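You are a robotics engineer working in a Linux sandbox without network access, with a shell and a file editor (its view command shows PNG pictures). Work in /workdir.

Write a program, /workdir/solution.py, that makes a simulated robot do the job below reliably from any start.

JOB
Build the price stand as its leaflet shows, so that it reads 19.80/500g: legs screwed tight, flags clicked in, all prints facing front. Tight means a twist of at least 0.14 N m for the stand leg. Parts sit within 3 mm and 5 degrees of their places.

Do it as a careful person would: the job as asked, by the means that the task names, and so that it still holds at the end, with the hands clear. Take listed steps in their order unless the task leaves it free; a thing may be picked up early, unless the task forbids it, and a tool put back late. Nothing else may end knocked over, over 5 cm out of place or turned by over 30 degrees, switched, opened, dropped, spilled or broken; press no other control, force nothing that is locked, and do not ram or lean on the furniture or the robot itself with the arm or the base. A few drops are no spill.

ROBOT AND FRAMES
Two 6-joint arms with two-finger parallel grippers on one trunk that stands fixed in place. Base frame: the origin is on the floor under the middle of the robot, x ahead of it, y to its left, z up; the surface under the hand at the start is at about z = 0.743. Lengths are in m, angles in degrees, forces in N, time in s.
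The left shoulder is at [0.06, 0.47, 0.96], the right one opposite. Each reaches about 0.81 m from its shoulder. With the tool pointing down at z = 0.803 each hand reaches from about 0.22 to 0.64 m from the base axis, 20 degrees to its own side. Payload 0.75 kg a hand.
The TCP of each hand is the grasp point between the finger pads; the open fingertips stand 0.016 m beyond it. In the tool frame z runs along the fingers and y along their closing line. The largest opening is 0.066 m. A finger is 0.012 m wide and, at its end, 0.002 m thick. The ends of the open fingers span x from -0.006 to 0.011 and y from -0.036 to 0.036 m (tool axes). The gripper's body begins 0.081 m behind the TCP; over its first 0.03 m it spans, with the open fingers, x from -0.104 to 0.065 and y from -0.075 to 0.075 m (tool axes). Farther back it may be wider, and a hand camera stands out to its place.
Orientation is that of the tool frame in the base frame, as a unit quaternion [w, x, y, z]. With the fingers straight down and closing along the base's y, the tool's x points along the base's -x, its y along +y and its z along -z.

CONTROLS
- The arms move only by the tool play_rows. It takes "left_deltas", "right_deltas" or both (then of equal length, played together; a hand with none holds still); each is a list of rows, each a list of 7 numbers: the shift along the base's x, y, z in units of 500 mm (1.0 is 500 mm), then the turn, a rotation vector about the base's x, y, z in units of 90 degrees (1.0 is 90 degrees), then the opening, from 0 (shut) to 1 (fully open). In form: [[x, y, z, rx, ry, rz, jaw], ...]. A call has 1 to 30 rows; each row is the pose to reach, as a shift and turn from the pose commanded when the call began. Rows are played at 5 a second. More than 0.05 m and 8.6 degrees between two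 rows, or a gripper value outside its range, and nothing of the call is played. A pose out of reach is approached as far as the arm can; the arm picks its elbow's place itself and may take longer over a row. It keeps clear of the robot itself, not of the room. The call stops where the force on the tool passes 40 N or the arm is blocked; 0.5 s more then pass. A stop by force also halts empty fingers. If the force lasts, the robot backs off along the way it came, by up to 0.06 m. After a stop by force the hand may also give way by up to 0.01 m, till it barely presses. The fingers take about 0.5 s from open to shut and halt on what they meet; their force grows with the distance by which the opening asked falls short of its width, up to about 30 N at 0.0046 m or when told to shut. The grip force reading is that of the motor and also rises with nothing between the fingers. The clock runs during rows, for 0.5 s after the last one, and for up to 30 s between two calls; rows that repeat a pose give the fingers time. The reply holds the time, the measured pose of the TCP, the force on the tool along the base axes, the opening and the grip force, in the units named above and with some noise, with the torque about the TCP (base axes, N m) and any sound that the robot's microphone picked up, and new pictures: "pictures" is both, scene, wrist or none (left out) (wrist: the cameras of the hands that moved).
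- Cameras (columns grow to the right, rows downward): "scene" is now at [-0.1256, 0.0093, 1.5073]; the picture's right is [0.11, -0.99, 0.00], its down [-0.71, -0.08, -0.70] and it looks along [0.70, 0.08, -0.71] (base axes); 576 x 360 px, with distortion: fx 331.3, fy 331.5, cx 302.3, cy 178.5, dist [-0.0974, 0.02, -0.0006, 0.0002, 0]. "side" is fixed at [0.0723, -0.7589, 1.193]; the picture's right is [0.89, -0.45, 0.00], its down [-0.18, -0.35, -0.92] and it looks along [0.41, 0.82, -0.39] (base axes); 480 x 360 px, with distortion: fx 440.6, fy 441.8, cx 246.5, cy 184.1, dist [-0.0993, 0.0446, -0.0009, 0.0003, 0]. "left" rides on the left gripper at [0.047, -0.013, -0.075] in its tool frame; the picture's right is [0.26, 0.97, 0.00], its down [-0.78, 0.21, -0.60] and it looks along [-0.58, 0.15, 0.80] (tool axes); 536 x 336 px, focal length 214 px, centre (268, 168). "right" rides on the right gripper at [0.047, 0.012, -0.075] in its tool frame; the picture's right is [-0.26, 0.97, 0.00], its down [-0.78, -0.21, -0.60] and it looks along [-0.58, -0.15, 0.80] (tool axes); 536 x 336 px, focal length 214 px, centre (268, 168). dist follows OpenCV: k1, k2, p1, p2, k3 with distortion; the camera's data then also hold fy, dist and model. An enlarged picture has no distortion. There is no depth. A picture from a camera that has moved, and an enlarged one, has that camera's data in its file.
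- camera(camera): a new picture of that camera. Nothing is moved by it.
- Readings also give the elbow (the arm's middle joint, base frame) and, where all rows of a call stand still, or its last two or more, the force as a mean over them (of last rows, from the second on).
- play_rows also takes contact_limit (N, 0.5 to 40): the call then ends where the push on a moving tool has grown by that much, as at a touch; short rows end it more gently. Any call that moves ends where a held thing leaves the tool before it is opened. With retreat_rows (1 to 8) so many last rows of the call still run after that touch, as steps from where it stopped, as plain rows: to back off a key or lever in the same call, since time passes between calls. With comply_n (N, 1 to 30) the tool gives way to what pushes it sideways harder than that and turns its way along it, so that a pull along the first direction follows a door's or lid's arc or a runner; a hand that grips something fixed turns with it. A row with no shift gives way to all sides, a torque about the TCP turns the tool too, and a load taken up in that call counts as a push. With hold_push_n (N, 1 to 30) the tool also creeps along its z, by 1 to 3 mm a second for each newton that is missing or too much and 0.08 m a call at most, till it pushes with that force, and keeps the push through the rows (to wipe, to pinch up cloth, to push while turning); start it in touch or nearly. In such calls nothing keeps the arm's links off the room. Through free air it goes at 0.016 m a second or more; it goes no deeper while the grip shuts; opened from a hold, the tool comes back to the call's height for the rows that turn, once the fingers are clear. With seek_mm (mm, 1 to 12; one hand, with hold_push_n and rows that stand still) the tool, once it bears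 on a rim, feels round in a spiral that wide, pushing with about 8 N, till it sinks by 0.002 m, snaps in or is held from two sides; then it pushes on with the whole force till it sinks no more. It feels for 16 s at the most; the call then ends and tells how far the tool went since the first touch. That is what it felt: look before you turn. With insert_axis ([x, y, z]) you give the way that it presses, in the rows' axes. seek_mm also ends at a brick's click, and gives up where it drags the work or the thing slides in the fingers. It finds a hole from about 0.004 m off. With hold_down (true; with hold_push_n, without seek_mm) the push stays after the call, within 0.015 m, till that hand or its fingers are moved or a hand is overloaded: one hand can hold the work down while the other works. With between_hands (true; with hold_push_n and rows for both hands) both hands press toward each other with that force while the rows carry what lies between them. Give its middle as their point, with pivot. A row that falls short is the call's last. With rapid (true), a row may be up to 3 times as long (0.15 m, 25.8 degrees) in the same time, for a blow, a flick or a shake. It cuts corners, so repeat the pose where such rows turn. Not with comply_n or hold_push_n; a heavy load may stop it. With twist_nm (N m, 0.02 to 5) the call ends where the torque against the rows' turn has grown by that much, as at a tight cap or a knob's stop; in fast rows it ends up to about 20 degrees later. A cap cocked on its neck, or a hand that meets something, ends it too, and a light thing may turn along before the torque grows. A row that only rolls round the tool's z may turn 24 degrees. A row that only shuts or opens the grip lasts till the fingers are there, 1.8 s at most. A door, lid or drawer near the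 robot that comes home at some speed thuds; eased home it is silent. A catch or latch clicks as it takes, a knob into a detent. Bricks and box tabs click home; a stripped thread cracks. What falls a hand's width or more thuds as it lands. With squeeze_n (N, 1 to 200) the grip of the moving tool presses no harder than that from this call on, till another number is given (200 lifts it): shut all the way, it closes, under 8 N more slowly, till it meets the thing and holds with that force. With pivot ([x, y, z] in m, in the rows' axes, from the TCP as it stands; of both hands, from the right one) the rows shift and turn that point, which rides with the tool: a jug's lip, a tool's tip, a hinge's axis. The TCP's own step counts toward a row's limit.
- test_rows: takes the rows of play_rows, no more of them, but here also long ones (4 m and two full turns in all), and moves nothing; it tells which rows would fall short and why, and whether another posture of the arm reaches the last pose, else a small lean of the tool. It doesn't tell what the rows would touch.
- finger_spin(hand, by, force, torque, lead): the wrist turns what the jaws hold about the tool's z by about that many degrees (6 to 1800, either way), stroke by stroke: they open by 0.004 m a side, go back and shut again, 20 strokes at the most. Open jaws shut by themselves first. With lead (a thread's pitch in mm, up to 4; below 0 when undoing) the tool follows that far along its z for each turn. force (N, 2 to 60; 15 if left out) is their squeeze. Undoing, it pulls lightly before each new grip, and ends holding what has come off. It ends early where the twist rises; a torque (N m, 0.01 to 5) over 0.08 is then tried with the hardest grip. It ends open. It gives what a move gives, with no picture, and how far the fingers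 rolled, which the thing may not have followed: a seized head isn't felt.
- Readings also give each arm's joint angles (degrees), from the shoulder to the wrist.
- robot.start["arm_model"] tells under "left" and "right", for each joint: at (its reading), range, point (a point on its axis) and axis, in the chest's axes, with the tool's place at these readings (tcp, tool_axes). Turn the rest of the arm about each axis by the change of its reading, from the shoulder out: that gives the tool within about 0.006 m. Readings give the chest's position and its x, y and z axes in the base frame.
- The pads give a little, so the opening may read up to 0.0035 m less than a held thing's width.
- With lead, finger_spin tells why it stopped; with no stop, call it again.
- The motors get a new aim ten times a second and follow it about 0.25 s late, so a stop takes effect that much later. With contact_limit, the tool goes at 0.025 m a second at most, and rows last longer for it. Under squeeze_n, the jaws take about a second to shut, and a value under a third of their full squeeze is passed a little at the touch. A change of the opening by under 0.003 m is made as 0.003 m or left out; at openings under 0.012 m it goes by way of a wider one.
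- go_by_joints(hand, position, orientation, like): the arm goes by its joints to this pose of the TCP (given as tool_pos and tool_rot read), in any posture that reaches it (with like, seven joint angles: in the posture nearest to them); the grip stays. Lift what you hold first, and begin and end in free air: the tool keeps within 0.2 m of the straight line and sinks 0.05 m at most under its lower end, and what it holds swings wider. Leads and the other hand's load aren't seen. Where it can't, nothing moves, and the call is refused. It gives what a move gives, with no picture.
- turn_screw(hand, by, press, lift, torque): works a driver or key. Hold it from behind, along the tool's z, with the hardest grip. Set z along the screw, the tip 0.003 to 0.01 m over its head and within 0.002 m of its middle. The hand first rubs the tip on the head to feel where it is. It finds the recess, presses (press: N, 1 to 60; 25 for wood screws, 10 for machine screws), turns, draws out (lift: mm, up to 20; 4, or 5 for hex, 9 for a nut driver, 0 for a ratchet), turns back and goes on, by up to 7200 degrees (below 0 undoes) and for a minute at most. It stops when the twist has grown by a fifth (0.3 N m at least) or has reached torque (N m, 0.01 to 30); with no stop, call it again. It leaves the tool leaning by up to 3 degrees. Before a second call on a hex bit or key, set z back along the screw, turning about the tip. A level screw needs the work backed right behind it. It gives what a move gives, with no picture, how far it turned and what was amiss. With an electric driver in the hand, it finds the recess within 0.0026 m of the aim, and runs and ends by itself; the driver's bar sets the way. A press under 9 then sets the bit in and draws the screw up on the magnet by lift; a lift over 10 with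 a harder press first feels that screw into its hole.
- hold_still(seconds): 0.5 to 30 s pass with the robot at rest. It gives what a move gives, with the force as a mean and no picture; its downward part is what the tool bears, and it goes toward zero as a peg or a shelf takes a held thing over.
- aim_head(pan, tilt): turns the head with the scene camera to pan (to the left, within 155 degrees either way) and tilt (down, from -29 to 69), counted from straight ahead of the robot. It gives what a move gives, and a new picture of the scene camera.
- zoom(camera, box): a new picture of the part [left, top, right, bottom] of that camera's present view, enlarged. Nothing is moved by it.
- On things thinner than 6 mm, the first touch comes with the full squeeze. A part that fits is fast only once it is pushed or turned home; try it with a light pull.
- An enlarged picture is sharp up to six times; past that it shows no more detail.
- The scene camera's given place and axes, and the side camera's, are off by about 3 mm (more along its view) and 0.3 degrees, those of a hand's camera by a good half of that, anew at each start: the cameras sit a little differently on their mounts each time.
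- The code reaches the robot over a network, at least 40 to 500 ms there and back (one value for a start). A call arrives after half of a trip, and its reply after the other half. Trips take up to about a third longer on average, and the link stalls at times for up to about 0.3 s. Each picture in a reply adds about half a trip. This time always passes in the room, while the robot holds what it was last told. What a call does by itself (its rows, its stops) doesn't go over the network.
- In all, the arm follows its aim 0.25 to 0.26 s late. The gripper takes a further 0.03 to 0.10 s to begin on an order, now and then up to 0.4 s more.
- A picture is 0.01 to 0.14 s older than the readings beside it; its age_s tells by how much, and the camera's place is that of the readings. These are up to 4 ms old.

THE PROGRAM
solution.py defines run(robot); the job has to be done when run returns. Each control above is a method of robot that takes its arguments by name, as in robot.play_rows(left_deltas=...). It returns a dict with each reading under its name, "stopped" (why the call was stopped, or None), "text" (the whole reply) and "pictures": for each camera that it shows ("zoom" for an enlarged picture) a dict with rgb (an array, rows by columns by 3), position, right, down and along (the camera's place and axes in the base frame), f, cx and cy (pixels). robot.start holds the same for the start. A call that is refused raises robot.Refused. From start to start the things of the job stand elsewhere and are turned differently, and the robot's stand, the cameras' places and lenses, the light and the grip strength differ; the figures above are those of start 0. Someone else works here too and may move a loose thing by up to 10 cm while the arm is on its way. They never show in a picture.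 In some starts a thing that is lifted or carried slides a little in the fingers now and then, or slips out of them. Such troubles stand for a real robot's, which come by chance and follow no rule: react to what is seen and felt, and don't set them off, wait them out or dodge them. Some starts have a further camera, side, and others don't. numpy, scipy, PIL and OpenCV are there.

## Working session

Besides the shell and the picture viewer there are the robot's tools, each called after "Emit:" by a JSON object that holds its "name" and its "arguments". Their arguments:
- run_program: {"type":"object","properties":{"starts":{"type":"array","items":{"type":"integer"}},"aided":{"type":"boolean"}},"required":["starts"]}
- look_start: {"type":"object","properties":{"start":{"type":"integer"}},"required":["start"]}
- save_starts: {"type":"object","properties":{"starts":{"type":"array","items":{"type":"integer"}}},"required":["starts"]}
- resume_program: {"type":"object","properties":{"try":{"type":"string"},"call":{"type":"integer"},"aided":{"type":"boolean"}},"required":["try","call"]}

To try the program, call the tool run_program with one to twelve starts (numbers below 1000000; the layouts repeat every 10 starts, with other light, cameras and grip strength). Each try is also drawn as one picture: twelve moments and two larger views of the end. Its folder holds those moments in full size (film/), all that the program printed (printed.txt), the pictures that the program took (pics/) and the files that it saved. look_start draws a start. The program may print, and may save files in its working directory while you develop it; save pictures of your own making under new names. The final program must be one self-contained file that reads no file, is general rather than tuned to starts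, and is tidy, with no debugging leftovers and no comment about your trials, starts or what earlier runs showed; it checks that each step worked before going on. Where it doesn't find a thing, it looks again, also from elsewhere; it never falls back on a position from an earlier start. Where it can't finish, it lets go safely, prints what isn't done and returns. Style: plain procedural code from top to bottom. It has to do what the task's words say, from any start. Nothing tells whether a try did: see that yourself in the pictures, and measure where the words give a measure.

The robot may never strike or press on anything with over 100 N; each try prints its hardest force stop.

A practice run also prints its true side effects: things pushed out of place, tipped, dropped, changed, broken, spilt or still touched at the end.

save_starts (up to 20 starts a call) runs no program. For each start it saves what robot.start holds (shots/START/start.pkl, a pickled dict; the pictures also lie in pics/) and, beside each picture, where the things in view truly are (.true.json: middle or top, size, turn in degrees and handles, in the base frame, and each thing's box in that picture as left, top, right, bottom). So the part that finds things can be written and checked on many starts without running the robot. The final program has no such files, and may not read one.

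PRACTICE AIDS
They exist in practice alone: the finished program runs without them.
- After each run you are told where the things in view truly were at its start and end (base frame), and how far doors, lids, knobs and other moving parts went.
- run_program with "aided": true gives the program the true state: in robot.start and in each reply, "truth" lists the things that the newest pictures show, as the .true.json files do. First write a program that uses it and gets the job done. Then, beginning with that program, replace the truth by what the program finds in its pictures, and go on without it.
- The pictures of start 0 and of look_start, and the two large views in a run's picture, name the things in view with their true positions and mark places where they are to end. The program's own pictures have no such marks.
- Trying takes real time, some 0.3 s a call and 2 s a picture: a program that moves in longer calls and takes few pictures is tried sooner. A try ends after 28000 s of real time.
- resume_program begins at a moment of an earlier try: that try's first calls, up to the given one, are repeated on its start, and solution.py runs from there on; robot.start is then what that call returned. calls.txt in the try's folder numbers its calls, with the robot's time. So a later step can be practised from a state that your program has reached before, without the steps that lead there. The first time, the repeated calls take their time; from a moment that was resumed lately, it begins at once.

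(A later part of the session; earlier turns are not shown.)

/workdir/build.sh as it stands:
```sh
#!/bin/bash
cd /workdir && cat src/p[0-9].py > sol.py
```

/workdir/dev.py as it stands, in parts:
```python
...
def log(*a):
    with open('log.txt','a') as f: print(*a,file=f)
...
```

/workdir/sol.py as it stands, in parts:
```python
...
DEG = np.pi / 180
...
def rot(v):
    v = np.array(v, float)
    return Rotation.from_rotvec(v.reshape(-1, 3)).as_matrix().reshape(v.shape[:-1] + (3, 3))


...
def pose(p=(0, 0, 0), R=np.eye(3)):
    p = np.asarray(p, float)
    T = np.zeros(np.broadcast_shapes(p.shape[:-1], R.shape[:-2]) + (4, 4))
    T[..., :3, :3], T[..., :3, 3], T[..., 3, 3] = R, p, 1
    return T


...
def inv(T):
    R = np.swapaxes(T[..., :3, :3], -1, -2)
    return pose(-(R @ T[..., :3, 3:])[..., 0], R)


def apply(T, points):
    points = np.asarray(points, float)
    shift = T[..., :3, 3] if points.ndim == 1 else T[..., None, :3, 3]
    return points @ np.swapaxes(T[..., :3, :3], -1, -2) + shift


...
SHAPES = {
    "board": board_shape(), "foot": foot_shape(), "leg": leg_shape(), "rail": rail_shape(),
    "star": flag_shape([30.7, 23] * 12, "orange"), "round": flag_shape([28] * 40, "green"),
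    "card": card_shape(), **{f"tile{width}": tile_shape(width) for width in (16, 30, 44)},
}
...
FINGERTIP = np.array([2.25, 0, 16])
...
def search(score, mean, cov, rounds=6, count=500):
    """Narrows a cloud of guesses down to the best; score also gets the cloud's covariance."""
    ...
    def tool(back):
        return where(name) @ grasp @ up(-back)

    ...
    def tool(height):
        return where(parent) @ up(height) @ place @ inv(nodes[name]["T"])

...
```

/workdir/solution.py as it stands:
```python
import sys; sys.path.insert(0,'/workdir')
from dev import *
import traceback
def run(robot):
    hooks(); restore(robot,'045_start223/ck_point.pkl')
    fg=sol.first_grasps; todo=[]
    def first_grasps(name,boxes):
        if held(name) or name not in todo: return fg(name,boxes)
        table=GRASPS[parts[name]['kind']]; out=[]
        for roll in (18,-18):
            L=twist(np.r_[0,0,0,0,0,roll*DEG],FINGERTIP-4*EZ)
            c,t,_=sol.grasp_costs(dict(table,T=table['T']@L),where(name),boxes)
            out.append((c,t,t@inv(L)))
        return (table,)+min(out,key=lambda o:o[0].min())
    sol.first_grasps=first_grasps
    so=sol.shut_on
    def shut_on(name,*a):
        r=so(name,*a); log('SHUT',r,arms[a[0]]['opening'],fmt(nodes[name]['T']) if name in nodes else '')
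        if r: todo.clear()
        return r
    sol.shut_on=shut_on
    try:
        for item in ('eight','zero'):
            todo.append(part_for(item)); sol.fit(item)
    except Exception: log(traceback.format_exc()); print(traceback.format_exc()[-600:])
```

```bash
cd /workdir; grep -v '   part' runs/046_start223/log.txt | cut -c1-200 | head -60; grep -n SHUT runs/046_start223/log.txt
```

```text
# 518 t=758 fit eight
## 518 t=758 plan tile30 4 [-34.5 -20.7 109.6  -0.   -0.1  -0.8]
## 518 plan -> {hand=left tool=[-222.9  143.2   10.7 -177.6   26.6    1.5] width=30.00 cost=19.39 target=[ 45.  140.    5.  -35.2  84.9  35.2] final=False} cpu 7
## 518 t=758 grip tile30 4 {hand=left tool=[-222.9  143.2   10.7 -177.6   26.6    1.5] width=30.00 cost=19.39 target=[ 45.  140.    5.  -35.2  84.9  35.2] final=False} <function carry_out.<locals>.<la
  move 519 right 14 miss [0.8 0.4 1.5] open 18.8  trim [0. 0. 0.] 
  move 521 left 29 miss [-0.4 -0.6  0.8] open 38.9  trim [0. 0. 0.] 
  look 523 scene board 0.99 rail 0.99 tile30_3 0.97 tile30_5 0.94 tile30_7 0.95 tile16 1.00 *card 1.00
  look 524 scene board 0.87 star 1.00 *tile30_4 0.92
  look 525 left board 1.00 *tile30_4 0.84
  move 526 left 5 miss [ 0.5  0.3 -0.3] open 38.9  trim [ 0.2 -0.1 -1. ] 
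  look 527 scene board 0.83 star 1.00 *tile30_4 0.93
  look 528 left board 1.00 *tile30_4 0.89
  move 529 left 3 miss [0.7 0.1 0.6] open 38.9  trim [-0.3 -0.6 -0.6] 
  look 530 scene board 0.82 star 1.00 *tile30_4 0.95
  look 531 left board 1.00 *tile30_4 0.91
SHUT True 29.0 [ 18.5   0.   16.5   0.  -90.   -0. ]
## 532 grip -> True cpu 1
   TEXT 533 heard: thud, thud
   TEXT 533 stopped in row 6 (left hand): the held thing left the tool; the commanded pose is now the measured one
  move 533 left 6 miss [-0.1  1.8 -3.7] open 0.0 [-205.   139.    25.2 -117.4   17.2  118.4] inhand [ 18.5   0.   16.5   0.  -90.   -0. ] trim [-0.3 -0.6 -0.6] STOPPED
## 533 t=787 lose tile30 4
## 533 t=787 survey
  move 536 left 28 miss [-0.6 -0.5 -0. ] open 0.0  trim [0. 0. 0.] 
  look 539 scene board 0.99 rail 0.97 tile30_3 0.97 tile30_5 0.93 tile30_7 0.95 tile16 1.00 *card 1.00
  look 540 scene board 0.97 rail 0.84 foot 0.98 card 0.63 star 0.89 round 0.91 tile44 0.89 tile30_0 0.84 tile30_1 0.85 tile30_2 0.80 tile30_3 0.97 tile30_5 0.98 tile30_7 0.92 tile16 0.92
  move 541 left 9 miss [ 0.4 -3.4  0.2] open 0.0  trim [0. 0. 0.] 
  look 542 left board 0.97 rail 0.81 foot 0.99 card 0.88 tile44 0.98 tile30_0 1.00 tile30_5 1.00 tile30_7 1.00
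  move 543 left 9 miss [ 2.2 -0.6  2.6] open 0.0  trim [0. 0. 0.] 
  move 545 right 9 miss [ 3.  -1.   0.8] open 0.0  trim [0. 0. 0.] 
  look 546 right board 0.98 rail 0.82 foot 0.98 card 0.70
  move 548 right 9 miss [ 1.9 -4.2  0.6] open 0.0  trim [0. 0. 0.] 
  move 549 left 21 miss [-2.2 -1.6 -2.9] open 0.0  trim [0. 0. 0.] 
  look 550 left board 0.95 rail 0.62 foot 0.96 card 0.99 leg_0 1.00 tile30_6 0.97
  move 551 left 21 miss [ 1.5 -0.9  1.3] open 0.0  trim [0. 0. 0.] 
  move 552 right 20 miss [-1.2  1.1 -1.2] open 0.0  trim [0. 0. 0.] 
  look 553 right board 0.91 rail 0.80 foot 1.00 card 0.87 leg_1 0.95 tile44 0.92 tile30_1 0.78 tile30_6 0.51
  move 554 right 20 miss [ 0.6 -0.9 -2.2] open 0.0  trim [0. 0. 0.] 
  move 555 left 13 miss [-0.4  0.6  1. ] open 0.0  trim [0. 0. 0.] 
  look 556 left board 0.88 rail 0.99 foot 0.86 card 0.94 star 0.93 round 1.00 leg_0 0.93 tile30_3 0.99 tile30_5 1.00 tile30_6 0.99 tile30_7 0.94 tile16 0.99
  move 557 left 4 miss [-1.9  1.1 -0.6] open 0.0  trim [0. 0. 0.] 
  look 558 left board 0.98 rail 0.78 foot 0.96 star 0.78 round 0.92 tile16 1.00
  move 561 left 9 miss [ 2.3  1.7 -2.8] open 0.0  trim [0. 0. 0.] 
  look 562 left board 0.86 tile44 0.96 tile30_0 0.96 tile30_1 0.90
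  move 563 left 9 miss [2.9 0.6 3.5] open 0.0  trim [0. 0. 0.] 
  move 564 right 9 miss [ 1.9 -0.9  0.6] open 0.0  trim [0. 0. 0.] 
  look 565 right board 0.85 tile30_6 0.82
## 565 survey -> None cpu 5
## 565 t=852 survey
  move 566 right 9 miss [-1.8  1.3 -0.5] open 0.0  trim [0. 0. 0.] 
  look 569 scene board 1.00 rail 0.99 tile30_3 0.98 tile30_5 0.95 tile30_7 0.93 tile16 1.00 *card 0.99
  look 570 scene board 0.97 rail 0.84 foot 0.99 card 0.61 star 0.88 round 0.93 tile44 0.89 tile30_0 0.84 tile30_1 0.85 tile30_2 0.80 tile30_3 0.93 tile30_5 1.00 tile30_7 0.91 tile16 0.92
  move 571 left 9 miss [-0.8  1.7  1.1] open 0.0  trim [0. 0. 0.] 
  look 572 left board 0.98 rail 0.83 foot 0.99 card 0.98 star 1.00 tile44 1.00 tile30_0 1.00 tile30_5 1.00 tile30_7 1.00
  move 573 left 9 miss [-0.2 -1.  -0.1] open 0.0  trim [0. 0. 0.] 
  move 574 right 9 miss [-1.7  0.2  0.7] open 0.0  trim [0. 0. 0.] 
  look 575 right board 0.95 rail 0.88 foot 0.99 card 0.62
  move 576 right 9 miss [ 1.  -1.8  2.4] open 0.0  trim [0. 0. 0.] 
  move 577 left 21 miss [ 1.3 -0.9  0.6] open 0.0  trim [0. 0. 0.] 
  look 578 left board 0.94 rail 0.62 foot 0.95 card 0.98 tile30_6 0.99
  move 579 left 21 miss [-0.6 -0.8 -0.1] open 0.0  trim [0. 0. 0.] 
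16:SHUT True 29.0 [ 18.5   0.   16.5   0.  -90.   -0. ]
185:SHUT True 29.3 [  2.3   0.   15.5 103.2   0.  147.4]
222:SHUT True 28.7 [ 19.2   0.   12.3   0.  -80.   -0. ]
265:SHUT True 28.7 [  16.4    0.    23.2   -0.  -120.     0. ]
305:SHUT True 9.0 [   2.5   -0.    32.3 -127.3  127.3    0. ]
```

```bash
cd /workdir; cat > tmp/r12.py <<'E'
import sys; sys.path.insert(0,'/workdir')
from dev import *
import collections
C=collections.defaultdict(lambda:[0,[]])
def T6(s):
    v=np.array(s.split(),float); return pose(v[:3],rot(v[3:]*DEG))
for f in sorted(sum((glob.glob('/workdir/runs/%s_*/log.txt'%r) for r in ('024','025','026','027','028','033','037','044','045')),[])):
    L=open(f).read().split('\n')
    for i,l in enumerate(L):
        m=re.match(r'#+ \d+ t=\d+ grip (.*?) \{hand=(\w+) tool=\[(.*?)\] width=([\d.]+)',l)
        if not m: continue
        j=next((j for j in range(i,len(L)) if re.match(r'#+ \d+ grip -> ',L[j])),None)
        if j is None or 'True' not in L[j]: continue
        k=next((k for k in range(j,len(L)) if 'inhand' in L[k]),None)
        if k is None: continue
        name=m[1]; kind=name.split()[0]; ih=T6(re.search(r'inhand \[(.*?)\]',L[k])[1]); tool=T6(m[3])
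        c=apply(ih,SHAPES[kind]['centre']); W=tool@ih
        lying=abs(W[2,2])<0.5
        tip=apply(inv(ih),FINGERTIP)
        key=(kind[:4],'lying' if lying else 'up',float(m[4])>12)
        if kind[:4]=='tile' and lying: key+=('deep' if abs(tip[0])>1.5 else 'shallow', 'end' if abs(tip[2])>9 else 'mid')
        e=next((e for e in range(j,len(L)) if re.search(r' let_go | lose %s$'%name,L[e])),None)
        C[key][0]+=1
        if e and ' lose ' in L[e] and any('left the tool' in x or 'open 0.0' in x for x in L[j:e]): C[key][1].append(f.split('/')[-2][-3:]+('L' if e-j<6 else 'C'))
for k in sorted(C,key=str): print(k,C[k])
E
./py tmp/r12.py; awk '/fit eight/{f=1} f' runs/045_start223/log.txt | grep -v look | sed -n 1,14p | cut -c1-200
```

```text
('card', 'up', False) [70, []]
('leg', 'lying', True) [129, ['131C', '131L', '148L', '198C']]
('leg', 'up', True) [56, []]
('rail', 'up', True) [73, ['166L', '238C']]
('roun', 'up', False) [121, []]
('star', 'up', False) [117, []]
('tile', 'lying', True, 'deep', 'end') [21, []]
('tile', 'lying', True, 'deep', 'mid') [9, []]
('tile', 'lying', True, 'shallow', 'end') [86, ['133L']]
('tile', 'lying', True, 'shallow', 'mid') [40, ['116C']]
('tile', 'up', False) [517, []]
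('tile', 'up', True) [55, []]
# 518 t=758 fit eight
## 518 t=758 plan tile30 4 [-34.5 -20.7 109.6  -0.   -0.1  -0.8]
## 518 plan -> {hand=left tool=[-223.   142.5   10.7 -179.4   -1.5    1.3] width=30.00 cost=19.42 target=[ 45.  140.    5.  -35.2  84.9  35.2] final=False} cpu 7
## 518 t=758 grip tile30 4 {hand=left tool=[-223.   142.5   10.7 -179.4   -1.5    1.3] width=30.00 cost=19.42 target=[ 45.  140.    5.  -35.2  84.9  35.2] final=False} <function carry_out.<locals>.<la
  move 519 right 14 miss [ 1.3 -0.   1.5] open 18.8  trim [0. 0. 0.] 
  move 521 left 26 miss [ 0.5 -0.2  1.5] open 38.9  trim [0. 0. 0.] 
  move 526 left 6 miss [ 0.9 -0.1 -0.6] open 38.9  trim [-0.4 -0.2 -1.3] 
  move 529 left 3 miss [0.8 0.6 0. ] open 38.9  trim [-0.9 -0.4 -0.6] 
## 532 grip -> True cpu 1
  move 533 left 6 miss [-0.3  1.3 -1.1] open 28.7 [-205.2  144.9   27.8  126.2    1.5 -128.1] inhand [ 18.8   0.   15.8  -0.  -90.   -0. ] trim [-0.9 -0.4 -0.6] 
## 535 t=788 plan tile30 4 [-34.4 -20.7 109.6  -0.   -0.1  -0.8]
## 535 plan -> {hand=left tool=[-223.8  144.8   44.1 -179.4   -1.4    1.3] width=30.00 cost=19.61 target=[ 45.  140.    5.  -35.2  84.9  35.2] final=False} cpu 7
## 535 t=788 put tile30 4 board [ 45.  140.    5.  -35.2  84.9  35.2] 0
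  move 537 left 40 miss [ 0.  3. -2.] open 28.7 [ 45.4 142.8  23.3 -35.2  84.8  35.1] inhand [ 19.3  -0.1  16.2  -1.1 -91.7   1. ] trim [0. 0. 0.] 
```

```bash
cd /workdir; ./build.sh; wc -l sol.py; awk 'length>100' sol.py | head; diff -r src tmp/src_ctx13a | head -80
```

```text
2708 sol.py
diff -r src/p4.py tmp/src_ctx13a/p4.py
83,90c83,88
< def grasp_costs(table, T, boxes, wanted=None, skews=(), rolls=()):
<     """Cost and tool pose of each hand's grasps of a part at pose T. A skewed or rolled grasp meets
<     the part at an angle, and the part swings square as it is gripped and lifted."""
<     kind = table["kind"]
<     skews, rolls = (np.r_[0, angles, np.negative(angles)] for angles in (skews, rolls))
<     angles = np.array([(0, 0, 0, skew, 0, roll) for skew in skews for roll in rolls])
<     strain = (angles ** 2).sum(1) / EASY_SKEW.get(kind, 7) ** 2
<     leans = twist(angles * DEG, FINGERTIP - 4 * EZ)
---
> def grasp_costs(table, T, boxes, wanted=None, skews=()):
>     """Cost and tool pose of each hand's grasps of a part at pose T. A skewed grasp meets the
>     part at an angle, and the part swings square as it is lifted."""
>     kind, skews = table["kind"], np.r_[0, skews, np.negative(skews)]
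>     strain = (skews / EASY_SKEW.get(kind, 7)) ** 2
>     leans = twist(np.outer(skews * DEG, np.r_[0, 0, 0, EX]), FINGERTIP - 4 * EZ)
100c98
<             costs = (costs.reshape(len(k), -1, len(leans)) + strain).reshape(len(k), -1)
---
>             costs = (costs.reshape(len(k), -1, len(skews)) + strain).reshape(len(k), -1)
103c101
<             tools[h, k], squares[h, k] = options[each, best], square[each, best // len(leans)]
---
>             tools[h, k], squares[h, k] = options[each, best], square[each, best // len(skews)]
158,159c156
<     rolls = (10, 18) if state["daring"] and name.startswith("tile") and is_loose(name) else ()
<     return table, *grasp_costs(table, where(name), boxes, free, skews, rolls)
---
>     return table, *grasp_costs(table, where(name), boxes, free, skews)
```

```bash
cd /workdir; cat src/p4*.py
```

```text
# ---------------------------------------------------------------------------- choosing grasps

LIFT, BACK_OFF, FINGER_GAP, GUARD_GAP, HELD_LEEWAY = 35.0, 45.0, 4.5, 3.0, 2.5
SKEWS = {"leg": (), "rail": (10, 18), "card": (3, 5, 7, 10)}
EASY_SKEW = {"rail": 10, "card": 4}
HOLDER_DEPTH = {"card": 17.0, "star": PIN_LENGTH, "round": PIN_LENGTH}


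def grasp_table(kind):
    """All grasps of a kind of part, as tool poses in its frame with their width and cost."""
    if kind.startswith("tile"):
        width = float(kind[4:])
        grips = [(EX, 10, (0, 0, 18), 2, 0), (EX, 10, (0, 0, 0), 4, 2),
                 (EY, width, (0, 0, 17), 3, 0.3), (EY, width, (0, 0, 17), 0, 0.8),
                 (EY, width, (0, 0, 0), 3, 0.6), (EY, width, (0, 0, 0), 0, 1.1),
                 (EY, width, (0, 0, -17), 3, 3), (EY, width, (0, 0, -17), 0, 3.5),
                 (EZ, 56, (0, 0, 0), 3, 1.5), (EZ, 56, (0, 0, 0), 0, 2)]
    elif kind == "leg":
        grips = [(EY, 18, (0, 0, 35), 5, 0)]
    elif kind == "rail":
        grips = [(EX, 38, (0, y, 24), 3, abs(y) / 6) for y in (0, -15, 15, -30, 30)]
    elif kind == "card":
        spots = [(0, 111)] + [(s * y, z) for s in (-1, 1)
                              for y, z in ((25, 111), (50, 111), (80, 111), (80, 80))]
        grips = [(EX, 5, (0, y, z), 2, abs(y) / 30) for y, z in spots]
    else:
        grips = [(EX, 5, (0, 0, 118), 5, 0), (EY, 14, (0, 0, 30), 3, 6)]
    poses, widths, costs = [], [], []
    for axis, width, point, depth, cost in grips:
        for z in rot(np.outer(np.arange(0, 360, 10) * DEG, axis)) @ np.roll(axis, 1):
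            for y in (axis, -axis):
                R = np.c_[np.cross(y, z), y, z]
                poses.append(pose(point + depth * z - R @ FINGERTIP, R))
                widths.append(width)
                costs.append(cost)
    poses = np.array(poses)
    own = placed_boxes(np.eye(4), SHAPES[kind]["boxes"])
    keep = gaps(apply(poses, PALM_BALLS[:, :3]), PALM_BALLS[:, 3], own) > 4
    return dict(kind=kind, T=poses[keep], width=np.array(widths)[keep], cost=np.array(costs)[keep],
                leeway=np.zeros(keep.sum()))


GRASPS = {kind: grasp_table(kind) for kind in SHAPES if kind not in ("board", "foot")}


def alike(kind, T):
    """The poses that make no difference to a part's job: a leg may be turned about its axis."""
    if kind != "leg":
        return T[None]
    level = np.arctan2(-T[2, 0], T[2, 1]) + np.pi / 2 if abs(T[2, 2]) < 0.7 else 0
    return T @ turn(EZ, level + np.arange(0, 360, 15 if abs(T[2, 2]) > 0.7 else 180) * DEG)


def stance_costs(hand, T, widths, leeway, boxes):
    """What it costs to come to these tool poses open and to rise from them; inf if it cannot.
    The leeway, in mm and degrees, is how far a pose may eat into the margins."""
    cost, leeway = np.full(len(T), np.inf), np.maximum(leeway, 1.2 * state["daring"])
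    k = np.flatnonzero(T[:, 2, 2] < 0.2 + DEG * leeway)
    if len(k) == 0:
        return cost
    q = joints_at(hand, np.stack([T[k], T[k] @ up(-BACK_OFF / 3), T[k] @ up(-BACK_OFF),
                                  up(LIFT) @ T[k]]))
    room = joint_room(q).min(0)
    fine = (room > -DEG * leeway[k]) & (np.nan_to_num(np.ptp(q, axis=0).max(1), nan=9) < 40 * DEG)
    k, q, room = k[fine], q[:, fine], room[fine]
    for width in np.unique(widths[k]):
        balls = tool_balls(hand, min(width + 2 * FINGER_GAP, FULL_OPENING))
        i = np.flatnonzero(widths[k] == width)
        gap = np.full(len(i), 30.0)
        for stage in q:
            if len(i):
                gap = np.minimum(gap, clearance(hand, stage[i], balls, boxes, False))
                fine = gap > 0.3 - leeway[k[i]]
                i, gap = i[fine], gap[fine]
        tilt = np.arccos(np.clip(-T[k[i], 2, 2], -1, 1))
        cost[k[i]] = (3 * np.maximum(1 - gap / 7, 0) ** 2 + (tilt / (70 * DEG)) ** 2
                      + 1.5 * np.maximum(1 - room[i] / (20 * DEG), 0) ** 2)
    return cost


def grasp_costs(table, T, boxes, wanted=None, skews=(), rolls=()):
    """Cost and tool pose of each hand's grasps of a part at pose T. A skewed or rolled grasp meets
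    the part at an angle, and the part swings square as it is gripped and lifted."""
    kind = table["kind"]
    skews, rolls = (np.r_[0, angles, np.negative(angles)] for angles in (skews, rolls))
    angles = np.array([(0, 0, 0, skew, 0, roll) for skew in skews for roll in rolls])
    strain = (angles ** 2).sum(1) / EASY_SKEW.get(kind, 7) ** 2
    leans = twist(angles * DEG, FINGERTIP - 4 * EZ)
    cost = np.full((2, len(table["T"])), np.inf)
    tools, squares = np.zeros((2,) + cost.shape + (4, 4))
    for h, hand in enumerate(HANDS):
        k = np.arange(cost.shape[1]) if wanted is None else np.flatnonzero(wanted[h])
        if len(k):
            square = alike(kind, T)[None] @ table["T"][k, None]
            options = (square[:, :, None] @ leans).reshape(len(k), -1, 4, 4)
            widths, leeway = np.repeat([table["width"][k], table["leeway"][k]], options.shape[1], 1)
            costs = stance_costs(hand, options.reshape(-1, 4, 4), widths, leeway, boxes)
            costs = (costs.reshape(len(k), -1, len(leans)) + strain).reshape(len(k), -1)
            best, each = costs.argmin(1), np.arange(len(k))
            cost[h, k] = costs[each, best] + table["cost"][k] / 2
            tools[h, k], squares[h, k] = options[each, best], square[each, best // len(leans)]
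    return cost, tools, squares


def resting_poses(kind):
    """The ways a part can be set down on the origin."""
    if kind.startswith("tile"):
        ways = [(up(28), 30), (up(5) @ turn(EY, 90 * DEG), 45), (up(5) @ turn(EY, -90 * DEG), 45)]
    elif kind == "leg":
        ways = [(np.eye(4), 360), (pose((-30, 0, 13.9)) @ turn(EY, 96.6 * DEG), 45)]
    elif kind == "rail":
        ways = [(np.eye(4), 15)]
    else:
        ways = []
    return [turn(EZ, a * DEG) @ T for T, step in ways for a in range(0, 360, step)]


def set_down_places(name, boxes):
    """Poses in a holder or on the free part of the board, where a part can wait."""
    kind = parts[name]["kind"]
    if kind in HOLDER_DEPTH:
        others = solids(["board", name])
        return [T for parent, T in seats(kind) if parent == "board" and (
            T[0, 0] > 0.99 or kind != "card") and overlap(kind, T, others) < 0]
    raised = [(T, half) for T, half in boxes if inv(T)[2, 3] + half @ np.abs(T[:3, 2]) > 1]
    grid = np.array([(x, y, 6.0) for x in range(-135, 121, 15) for y in range(-170, 171, 10)])
    free = np.minimum(gaps(grid[:, None], np.array([25.0]), raised) + 25, 48)
    spots, (count, spacing) = [], (200, 14) if kind == "rail" else (12, 65)
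    for k in np.argsort(-free + 0.03 * grid[:, 0]):
        if free[k] > 24 and all(np.linalg.norm(grid[k] - spot) > spacing for spot in spots):
            spots.append(grid[k])
    ways = resting_poses(kind)
    poses = np.array([pose(spot * (1, 1, 0)) @ T for spot in spots[:count] for T in ways])
    if len(poses) == 0:
        return []
    balls = part_balls(SHAPES[kind])
    middles = apply(poses, balls[:, :3])
    return list(poses[(gaps(middles, balls[:, 3], raised) > (3 if state["daring"] else 6))
                      & (middles[:, :, 0].min(1) > -153)])


def first_grasps(name, boxes):
    """The grasps that a part can be taken by now, or the one that it is held by."""
    table = GRASPS[parts[name]["kind"]]
    if held(name):
        hand, grip = parent_of(name), inv(nodes[name]["T"])
        table = dict(table, T=np.vstack([[grip], table["T"]]), cost=np.r_[3, table["cost"]],
                     width=np.r_[parts[name]["width"], table["width"]],
                     leeway=np.r_[HELD_LEEWAY, table["leeway"]])
        costs = np.full((2, len(table["T"])), np.inf)
        costs[HANDS.index(hand), 0] = 0
        return table, costs, *np.tile(where(hand), (2,) + costs.shape + (1, 1))
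    free = np.outer([not arms[hand]["held"] for hand in HANDS], np.ones(len(table["T"])))
    sunk = overlap(table["kind"], where(name), solids([name])) > 4
    skews = SKEWS.get(table["kind"], (3, 6) if sunk else (5, 10))
    rolls = (10, 18) if state["daring"] and name.startswith("tile") and is_loose(name) else ()
    return table, *grasp_costs(table, where(name), boxes, free, skews, rolls)


def plan(name, goal, without=(), keep_free=None):
    """The first step of the cheapest way to bring a part to its goal, with at most three
    set-downs; None if there is no way. With boxes to keep free, the step is a set-down."""
    boxes = obstacles([name, *without])
    table, taking, tools, squares = first_grasps(name, boxes)
    for hand, tool in parts[name]["failed grasps"]:
        h = HANDS.index(hand)
        taking[h] += 4 * (angle(inv(tool) @ tools[h]) < 25 * DEG) * (not held(name))
    if not np.isfinite(taking.min()):
        return None

    def penalty(T):
        return 6 * sum(np.abs(apply(T, EX * 20) - apply(old, EX * 20)).max() < 12
                       for old in parts[name]["failed places"]) * held(name)

    boxes += keep_free or []
    giving = 2 * grasp_costs(table, goal, boxes)[0]
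    total = taking + giving + (np.inf if keep_free else penalty(goal))
    target = [goal] * taking.size
    if total.min() > 9 + 6 * held(name):
        places = set_down_places(name, boxes)
        wanted = np.isfinite(taking) | np.isfinite(giving)
        costs = [grasp_costs(table, T, boxes, wanted)[0] for T in places]
        onward = np.array([5 + (cost + giving).min() for cost in costs])
        if places and min(total.min(), (np.min(costs + taking, (1, 2)) + onward).min()) > 20:
            costs = [grasp_costs(table, T, boxes)[0] for T in places]
            for _ in range(2):
                via = np.min(costs + onward[:, None, None], 0)
                onward = np.minimum(onward, 5 + np.min(costs + via, (1, 2)))
        for T, cost, rest in zip(places, costs, onward):
            own = taking + cost + penalty(T) + (min(rest, 40) if keep_free or held(name) else rest)
            target = [T if better else old for better, old in zip((own < total).ravel(), target)]
            total = np.minimum(own, total)
    if not np.isfinite(total.min()):
        return None
    h, k = np.unravel_index(total.argmin(), total.shape)
    target = target[total.argmin()]
    return dict(hand=HANDS[h], tool=tools[h, k], square=squares[h, k], width=table["width"][k],
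                cost=total.min(), target=target, final=target is goal)
```

```bash
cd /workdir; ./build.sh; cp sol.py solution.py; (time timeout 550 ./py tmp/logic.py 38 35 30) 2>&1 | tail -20
```

```text
38 r l l w0.2 w0.3 leftl r w0.2 w0.3 right l l rail r l yuan l one l nine r l point l eight r r r zero l weigh l card l G3/14 star r G3/28 round l r click S strai [] 47s
35 r l r w0.2 w0.3 leftl r w0.2 w0.3 right r r rail r yuan l l one r r r nine r point r eight r zero l r weigh r card l G3/14 star r G3/30 round l r click S strai [] 49s
30 l l w0.2 w0.3 leftl r w0.2 w0.3 right r rail r r r yuan r one r nine r point l r eight l r r zero l weigh r card l G3/14 star r G3/28 round l r click S strai [] 45s

real	2m22.356s
user	2m20.891s
sys	0m0.567s
```

```bash
cd /workdir; cat src/p7*.py
```

```text
# ---------------------------------------------------------------------------- the job
# Each item has the part it goes on, its pose there, and how deep it sinks below the rim.

PLACES = {
    "left leg": ("foot", pose((0, STUD_Y, FOOT_TOP + 5.5)), 6.5),
    "right leg": ("foot", pose((0, -STUD_Y, FOOT_TOP + 5.5)), 6.5),
    "rail": ("foot", up(FOOT_TOP + LEG_SHOULDER), LEG_TOP - LEG_SHOULDER),
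    **{tile: ("rail", pose((POCKET_X, y, RAIL_TOP - POCKET_DEPTH + 28)), POCKET_DEPTH)
       for tile, (y, _) in POCKETS.items()},
    "card": ("rail", pose((SLOT_X, 0, RAIL_TOP - SLOT_DEPTH)), SLOT_DEPTH),
    "star": ("rail", pose((0, HOLE_Y, RAIL_TOP + 2)), PIN_LENGTH - 2),
    "round": ("rail", pose((0, -HOLE_Y, RAIL_TOP + 2)), PIN_LENGTH - 2),
}


def goal_of(item):
    """Where an item is to end, also while the rail is not yet on its legs."""
    parent, place, _ = PLACES[item]
    on_legs = parent == "foot" or parent_of("rail") == "foot"
    return (where(parent) if on_legs else goal_of("rail")) @ place


def part_for(item):
    """The name of the part that is to become an item of the stand; None if it is missing."""
    if not known("foot") or not known("rail"):
        return None
    if item in TILES:
        return tile_named(item)
    if not item.endswith("leg"):
        return item if known(item) else None
    legs = [name for name in parts if parts[name]["kind"] == "leg" and known(name)]
    stud = goal_of(item)[:3, 3]
    away = {name: np.linalg.norm(middle(name) - stud) for name in legs}
    legs = [name for name in legs if parent_of(name) != "foot" or away[name] < 60]
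    return min(legs, key=lambda name: (not held(name), away[name]), default=None)


def is_seated(item):
    name = part_for(item)
    if name is None or held(name):
        return False
    error = inv(goal_of(item)) @ where(name)
    if item.endswith("leg"):
        return np.hypot(*error[:2, 3]) < 3 and error[2, 3] < 3.5 and error[2, 2] > np.cos(9 * DEG)
    loose = {"star": 2.5, "round": 2.5, "card": 1.25}.get(item, 1)
    return np.linalg.norm(error[:3, 3]) < 2.7 * loose and angle(error) < 4.5 * loose * DEG


def lacks_rail(item):
    return PLACES[item][0] == "rail" and not is_seated("rail")


def carry_out(name, step, item=None):
    """Takes a part, or puts the held part where the plan says."""
    if not held(name):
        return take(name, step, lambda: item is None or part_for(item) == name)
    if step["final"]:
        return put(name, *PLACES[item])
    return put(name, "board", step["target"], HOLDER_DEPTH.get(name, 0))


def set_aside(name, keep_free):
    """Sets a part down where it is out of the way and handy for later."""
    items = [item for item in PLACES if part_for(item) == name]
    goal = goal_of(items[0]) if items else where(name)
    for _ in range(6):
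        step = known(name) and not state["search"] and plan(name, goal, keep_free=keep_free)
        if not step:
            return False
        was_held = held(name)
        if carry_out(name, step) and was_held:
            return True
    return False


def room_round(T, kind, margin):
    ends = apply(T, SHAPES[kind]["corners"])
    return placed_boxes(np.eye(4), np.c_[ends.min(0) - margin, ends.max(0) + margin].reshape(1, 6))


def free_hands(but=None):
    """Sets down whatever the hands hold, except one part."""
    for hand in HANDS:
        name = arms[hand]["held"]
        if name and name != but and holds(name):
            set_aside(name, placed_boxes(np.eye(4), SURROUNDINGS))
            if held(name):
                put_back(name)


def in_the_way(name, goal):
    """Yields each loose part whose absence would let a part get to its goal, with the first step
    then. The nearest come first, and last those that are in the way together with others."""
    def distance(other):
        outline = apply(where(other), OUTLINES[parts[other]["kind"]][:, :3])
        return np.linalg.norm(outline[:, None] - (middle(name), goal[:3, 3]), axis=2).min()

    needed = {part_for(item) for item in PLACES if not is_seated(item)} - {None, name}
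    others = sorted(needed, key=distance)
    step = plan(name, goal, others)
    if step is None:
        return
    for other in others:
        alone = plan(name, goal, [other])
        if alone:
            yield other, alone
    for other in sorted(others[::-1], key=lambda other: other not in HOLDER_DEPTH):
        fewer = [each for each in others if each != other]
        also = plan(name, goal, fewer)
        if also:
            others, step = fewer, also
    for other in others:
        yield other, step


def clear_way(name, item):
    """Moves a loose part that keeps the hands from an item or from its place. The card and the
    flags cannot be set down, so one hand holds them up while the other moves the item out."""
    goal = goal_of(item)
    for other, step in in_the_way(name, goal):
        if other not in HOLDER_DEPTH:
            moved = set_aside(other, [box for T in (where(name), step["target"], goal)
                                      for box in room_round(T, parts[name]["kind"], 35)])
        else:
            keep_free = room_round(where(other), other, 20)
            arms[step["hand"]]["held"] = name
            lift = plan(other, where(other))
            arms[step["hand"]]["held"] = None
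            moved = (bool(lift) and carry_out(other, lift) and park(lift["hand"])
                     and set_aside(name, keep_free))
        if moved or state["search"] or any(map(held, parts)):
            return moved
    return False


def rail_room():
    """The space that the rail and its tiles will take up, with all that lies below them."""
    room = [(-22, 22, -153, 153, -FOOT_TOP - LEG_SHOULDER, RAIL_TOP),
            (-16, -3, -120, 120, RAIL_TOP, 76)]
    return placed_boxes(goal_of("rail"), np.array(room, float))


def clear_foot_room():
    """Moves the tiles that the foot might topple if it slides while a leg is screwed on."""
    for name in filter(None, map(part_for, POCKETS)):
        if overlap(parts[name]["kind"], where(name), room_round(where("foot"), "foot", 17)) > 0:
            set_aside(name, room_round(where("foot"), "foot", 25) + rail_room())


def clear_rail_room():
    """Moves the tiles that the hands could no longer reach once the rail is on."""
    for name in filter(None, map(part_for, POCKETS)):
        boxes = obstacles([name, "rail"])
        now, later = (first_grasps(name, boxes + more)[1].min() for more in ([], rail_room()))
        if later > now + 2.5:
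            set_aside(name, rail_room())


def fit(item):
    """Brings an item to its place, step by step, looking again whenever something is amiss.
    Where no way is found, things are moved aside, and after that the margins are narrowed."""
    setbacks, knocks = 0, state["knocks"]
    for _ in range(30):
        if state["search"] or part_for(item) is None:
            survey()
        name = part_for(item)
        if is_seated(item) or setbacks > 3 or state["knocks"] > knocks + 4 or lacks_rail(item):
            break
        state["daring"] = setbacks >= 1
        free_hands(but=name)
        if state["search"] or (held(name) and not holds(name)):
            continue
        step = name and plan(name, goal_of(item))
        if step:
            carry_out(name, step, item)
        elif held(name):
            put_back(name)
            setbacks += 0.5
        else:
            setbacks += 0.4 if name and clear_way(name, item) else 1
    state["daring"] = False
    return is_seated(item)


def get_ready(robot):
    """Learns how the cameras sit, finds the board and then all the parts."""
    begin(robot)
    ahead = np.array([450.0, 0, 750])
    add_node("base", "board", pose(-ahead))
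    state["lens"]["scene"], state["search"] = robot.start["pictures"]["scene"], False
    for hand in HANDS:
        set_jaw(hand, FULL_OPENING)
        calibrated = calibrate_mount(hand)
        if park(hand) and not calibrated:
            calibrate_mount(hand)
    for hand in HANDS:
        park(hand)
    shifts = (0, 0, 0), (0, 250, 0), (0, -250, 0), (150, 0, 0)
    if not any(find_board(ahead + shift) for shift in shifts):
        return False
    survey(least=2)
    return True


def fit_leg(item):
    return any(fit(item) and screw(part_for(item), PLACES[item][1][1, 3]) for _ in range(4))


def fit_on_stand(item):
    if not is_seated(item) and fit(item) and item == "card":
        stand_card_upright()
    return is_seated(item)


def look_over_stand():
    """Takes the hands away, looks at each part on the rail, and marks those that are gone."""
    for hand in HANDS:
        park(hand)
    all_in_place()
    for name in [name for name in parts if parent_of(name) == "rail"]:
        region = round_about(middle(name), shape_of(name)["radius"] + 12)
        if look("scene", region, 5, name).get(name, 1) < 0.5:
            lose(name)


def build():
    """Does the leaflet's steps in their order, and goes over them again till the stand is right.
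    Returns what is not done."""
    items = list(PLACES)
    for k, item in enumerate(items[:2]):
        clear_foot_room()
        if not fit_leg(item):
            return items[k:]
    clear_rail_room()
    clicked = False
    for _ in range(5):
        failed = next((item for item in items[2:] if not fit_on_stand(item)), None)
        if failed:
            left = [item for item in items[2:] if lacks_rail(item) or not is_seated(item)]
            if lacks_rail(failed):
                continue
            break
        clicked = clicked or click_flags()
        upright = stand_card_upright()
        look_over_stand()
        checks = {item: is_seated(item) for item in items[2:]}
        checks["clicking the flags in"] = clicked
        checks["standing the card upright"] = (upright and checks["card"]
                                               and abs(card_lean()) < MOST_LEAN)
        left = [step for step, done in checks.items() if not done]
        if not left:
            break
    return left


def run(robot):
    left = ["everything, as the work board was not found"]
    try:
        if get_ready(robot):
            left = build()
    except robot.Refused as refusal:
        left = [f"the rest of the job, as the robot refused a move ({refusal})"]
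    free_hands()
    for hand in HANDS:
        park(hand)
    print("Not done: " + ", ".join(left) if left else "The price stand is built.")
```

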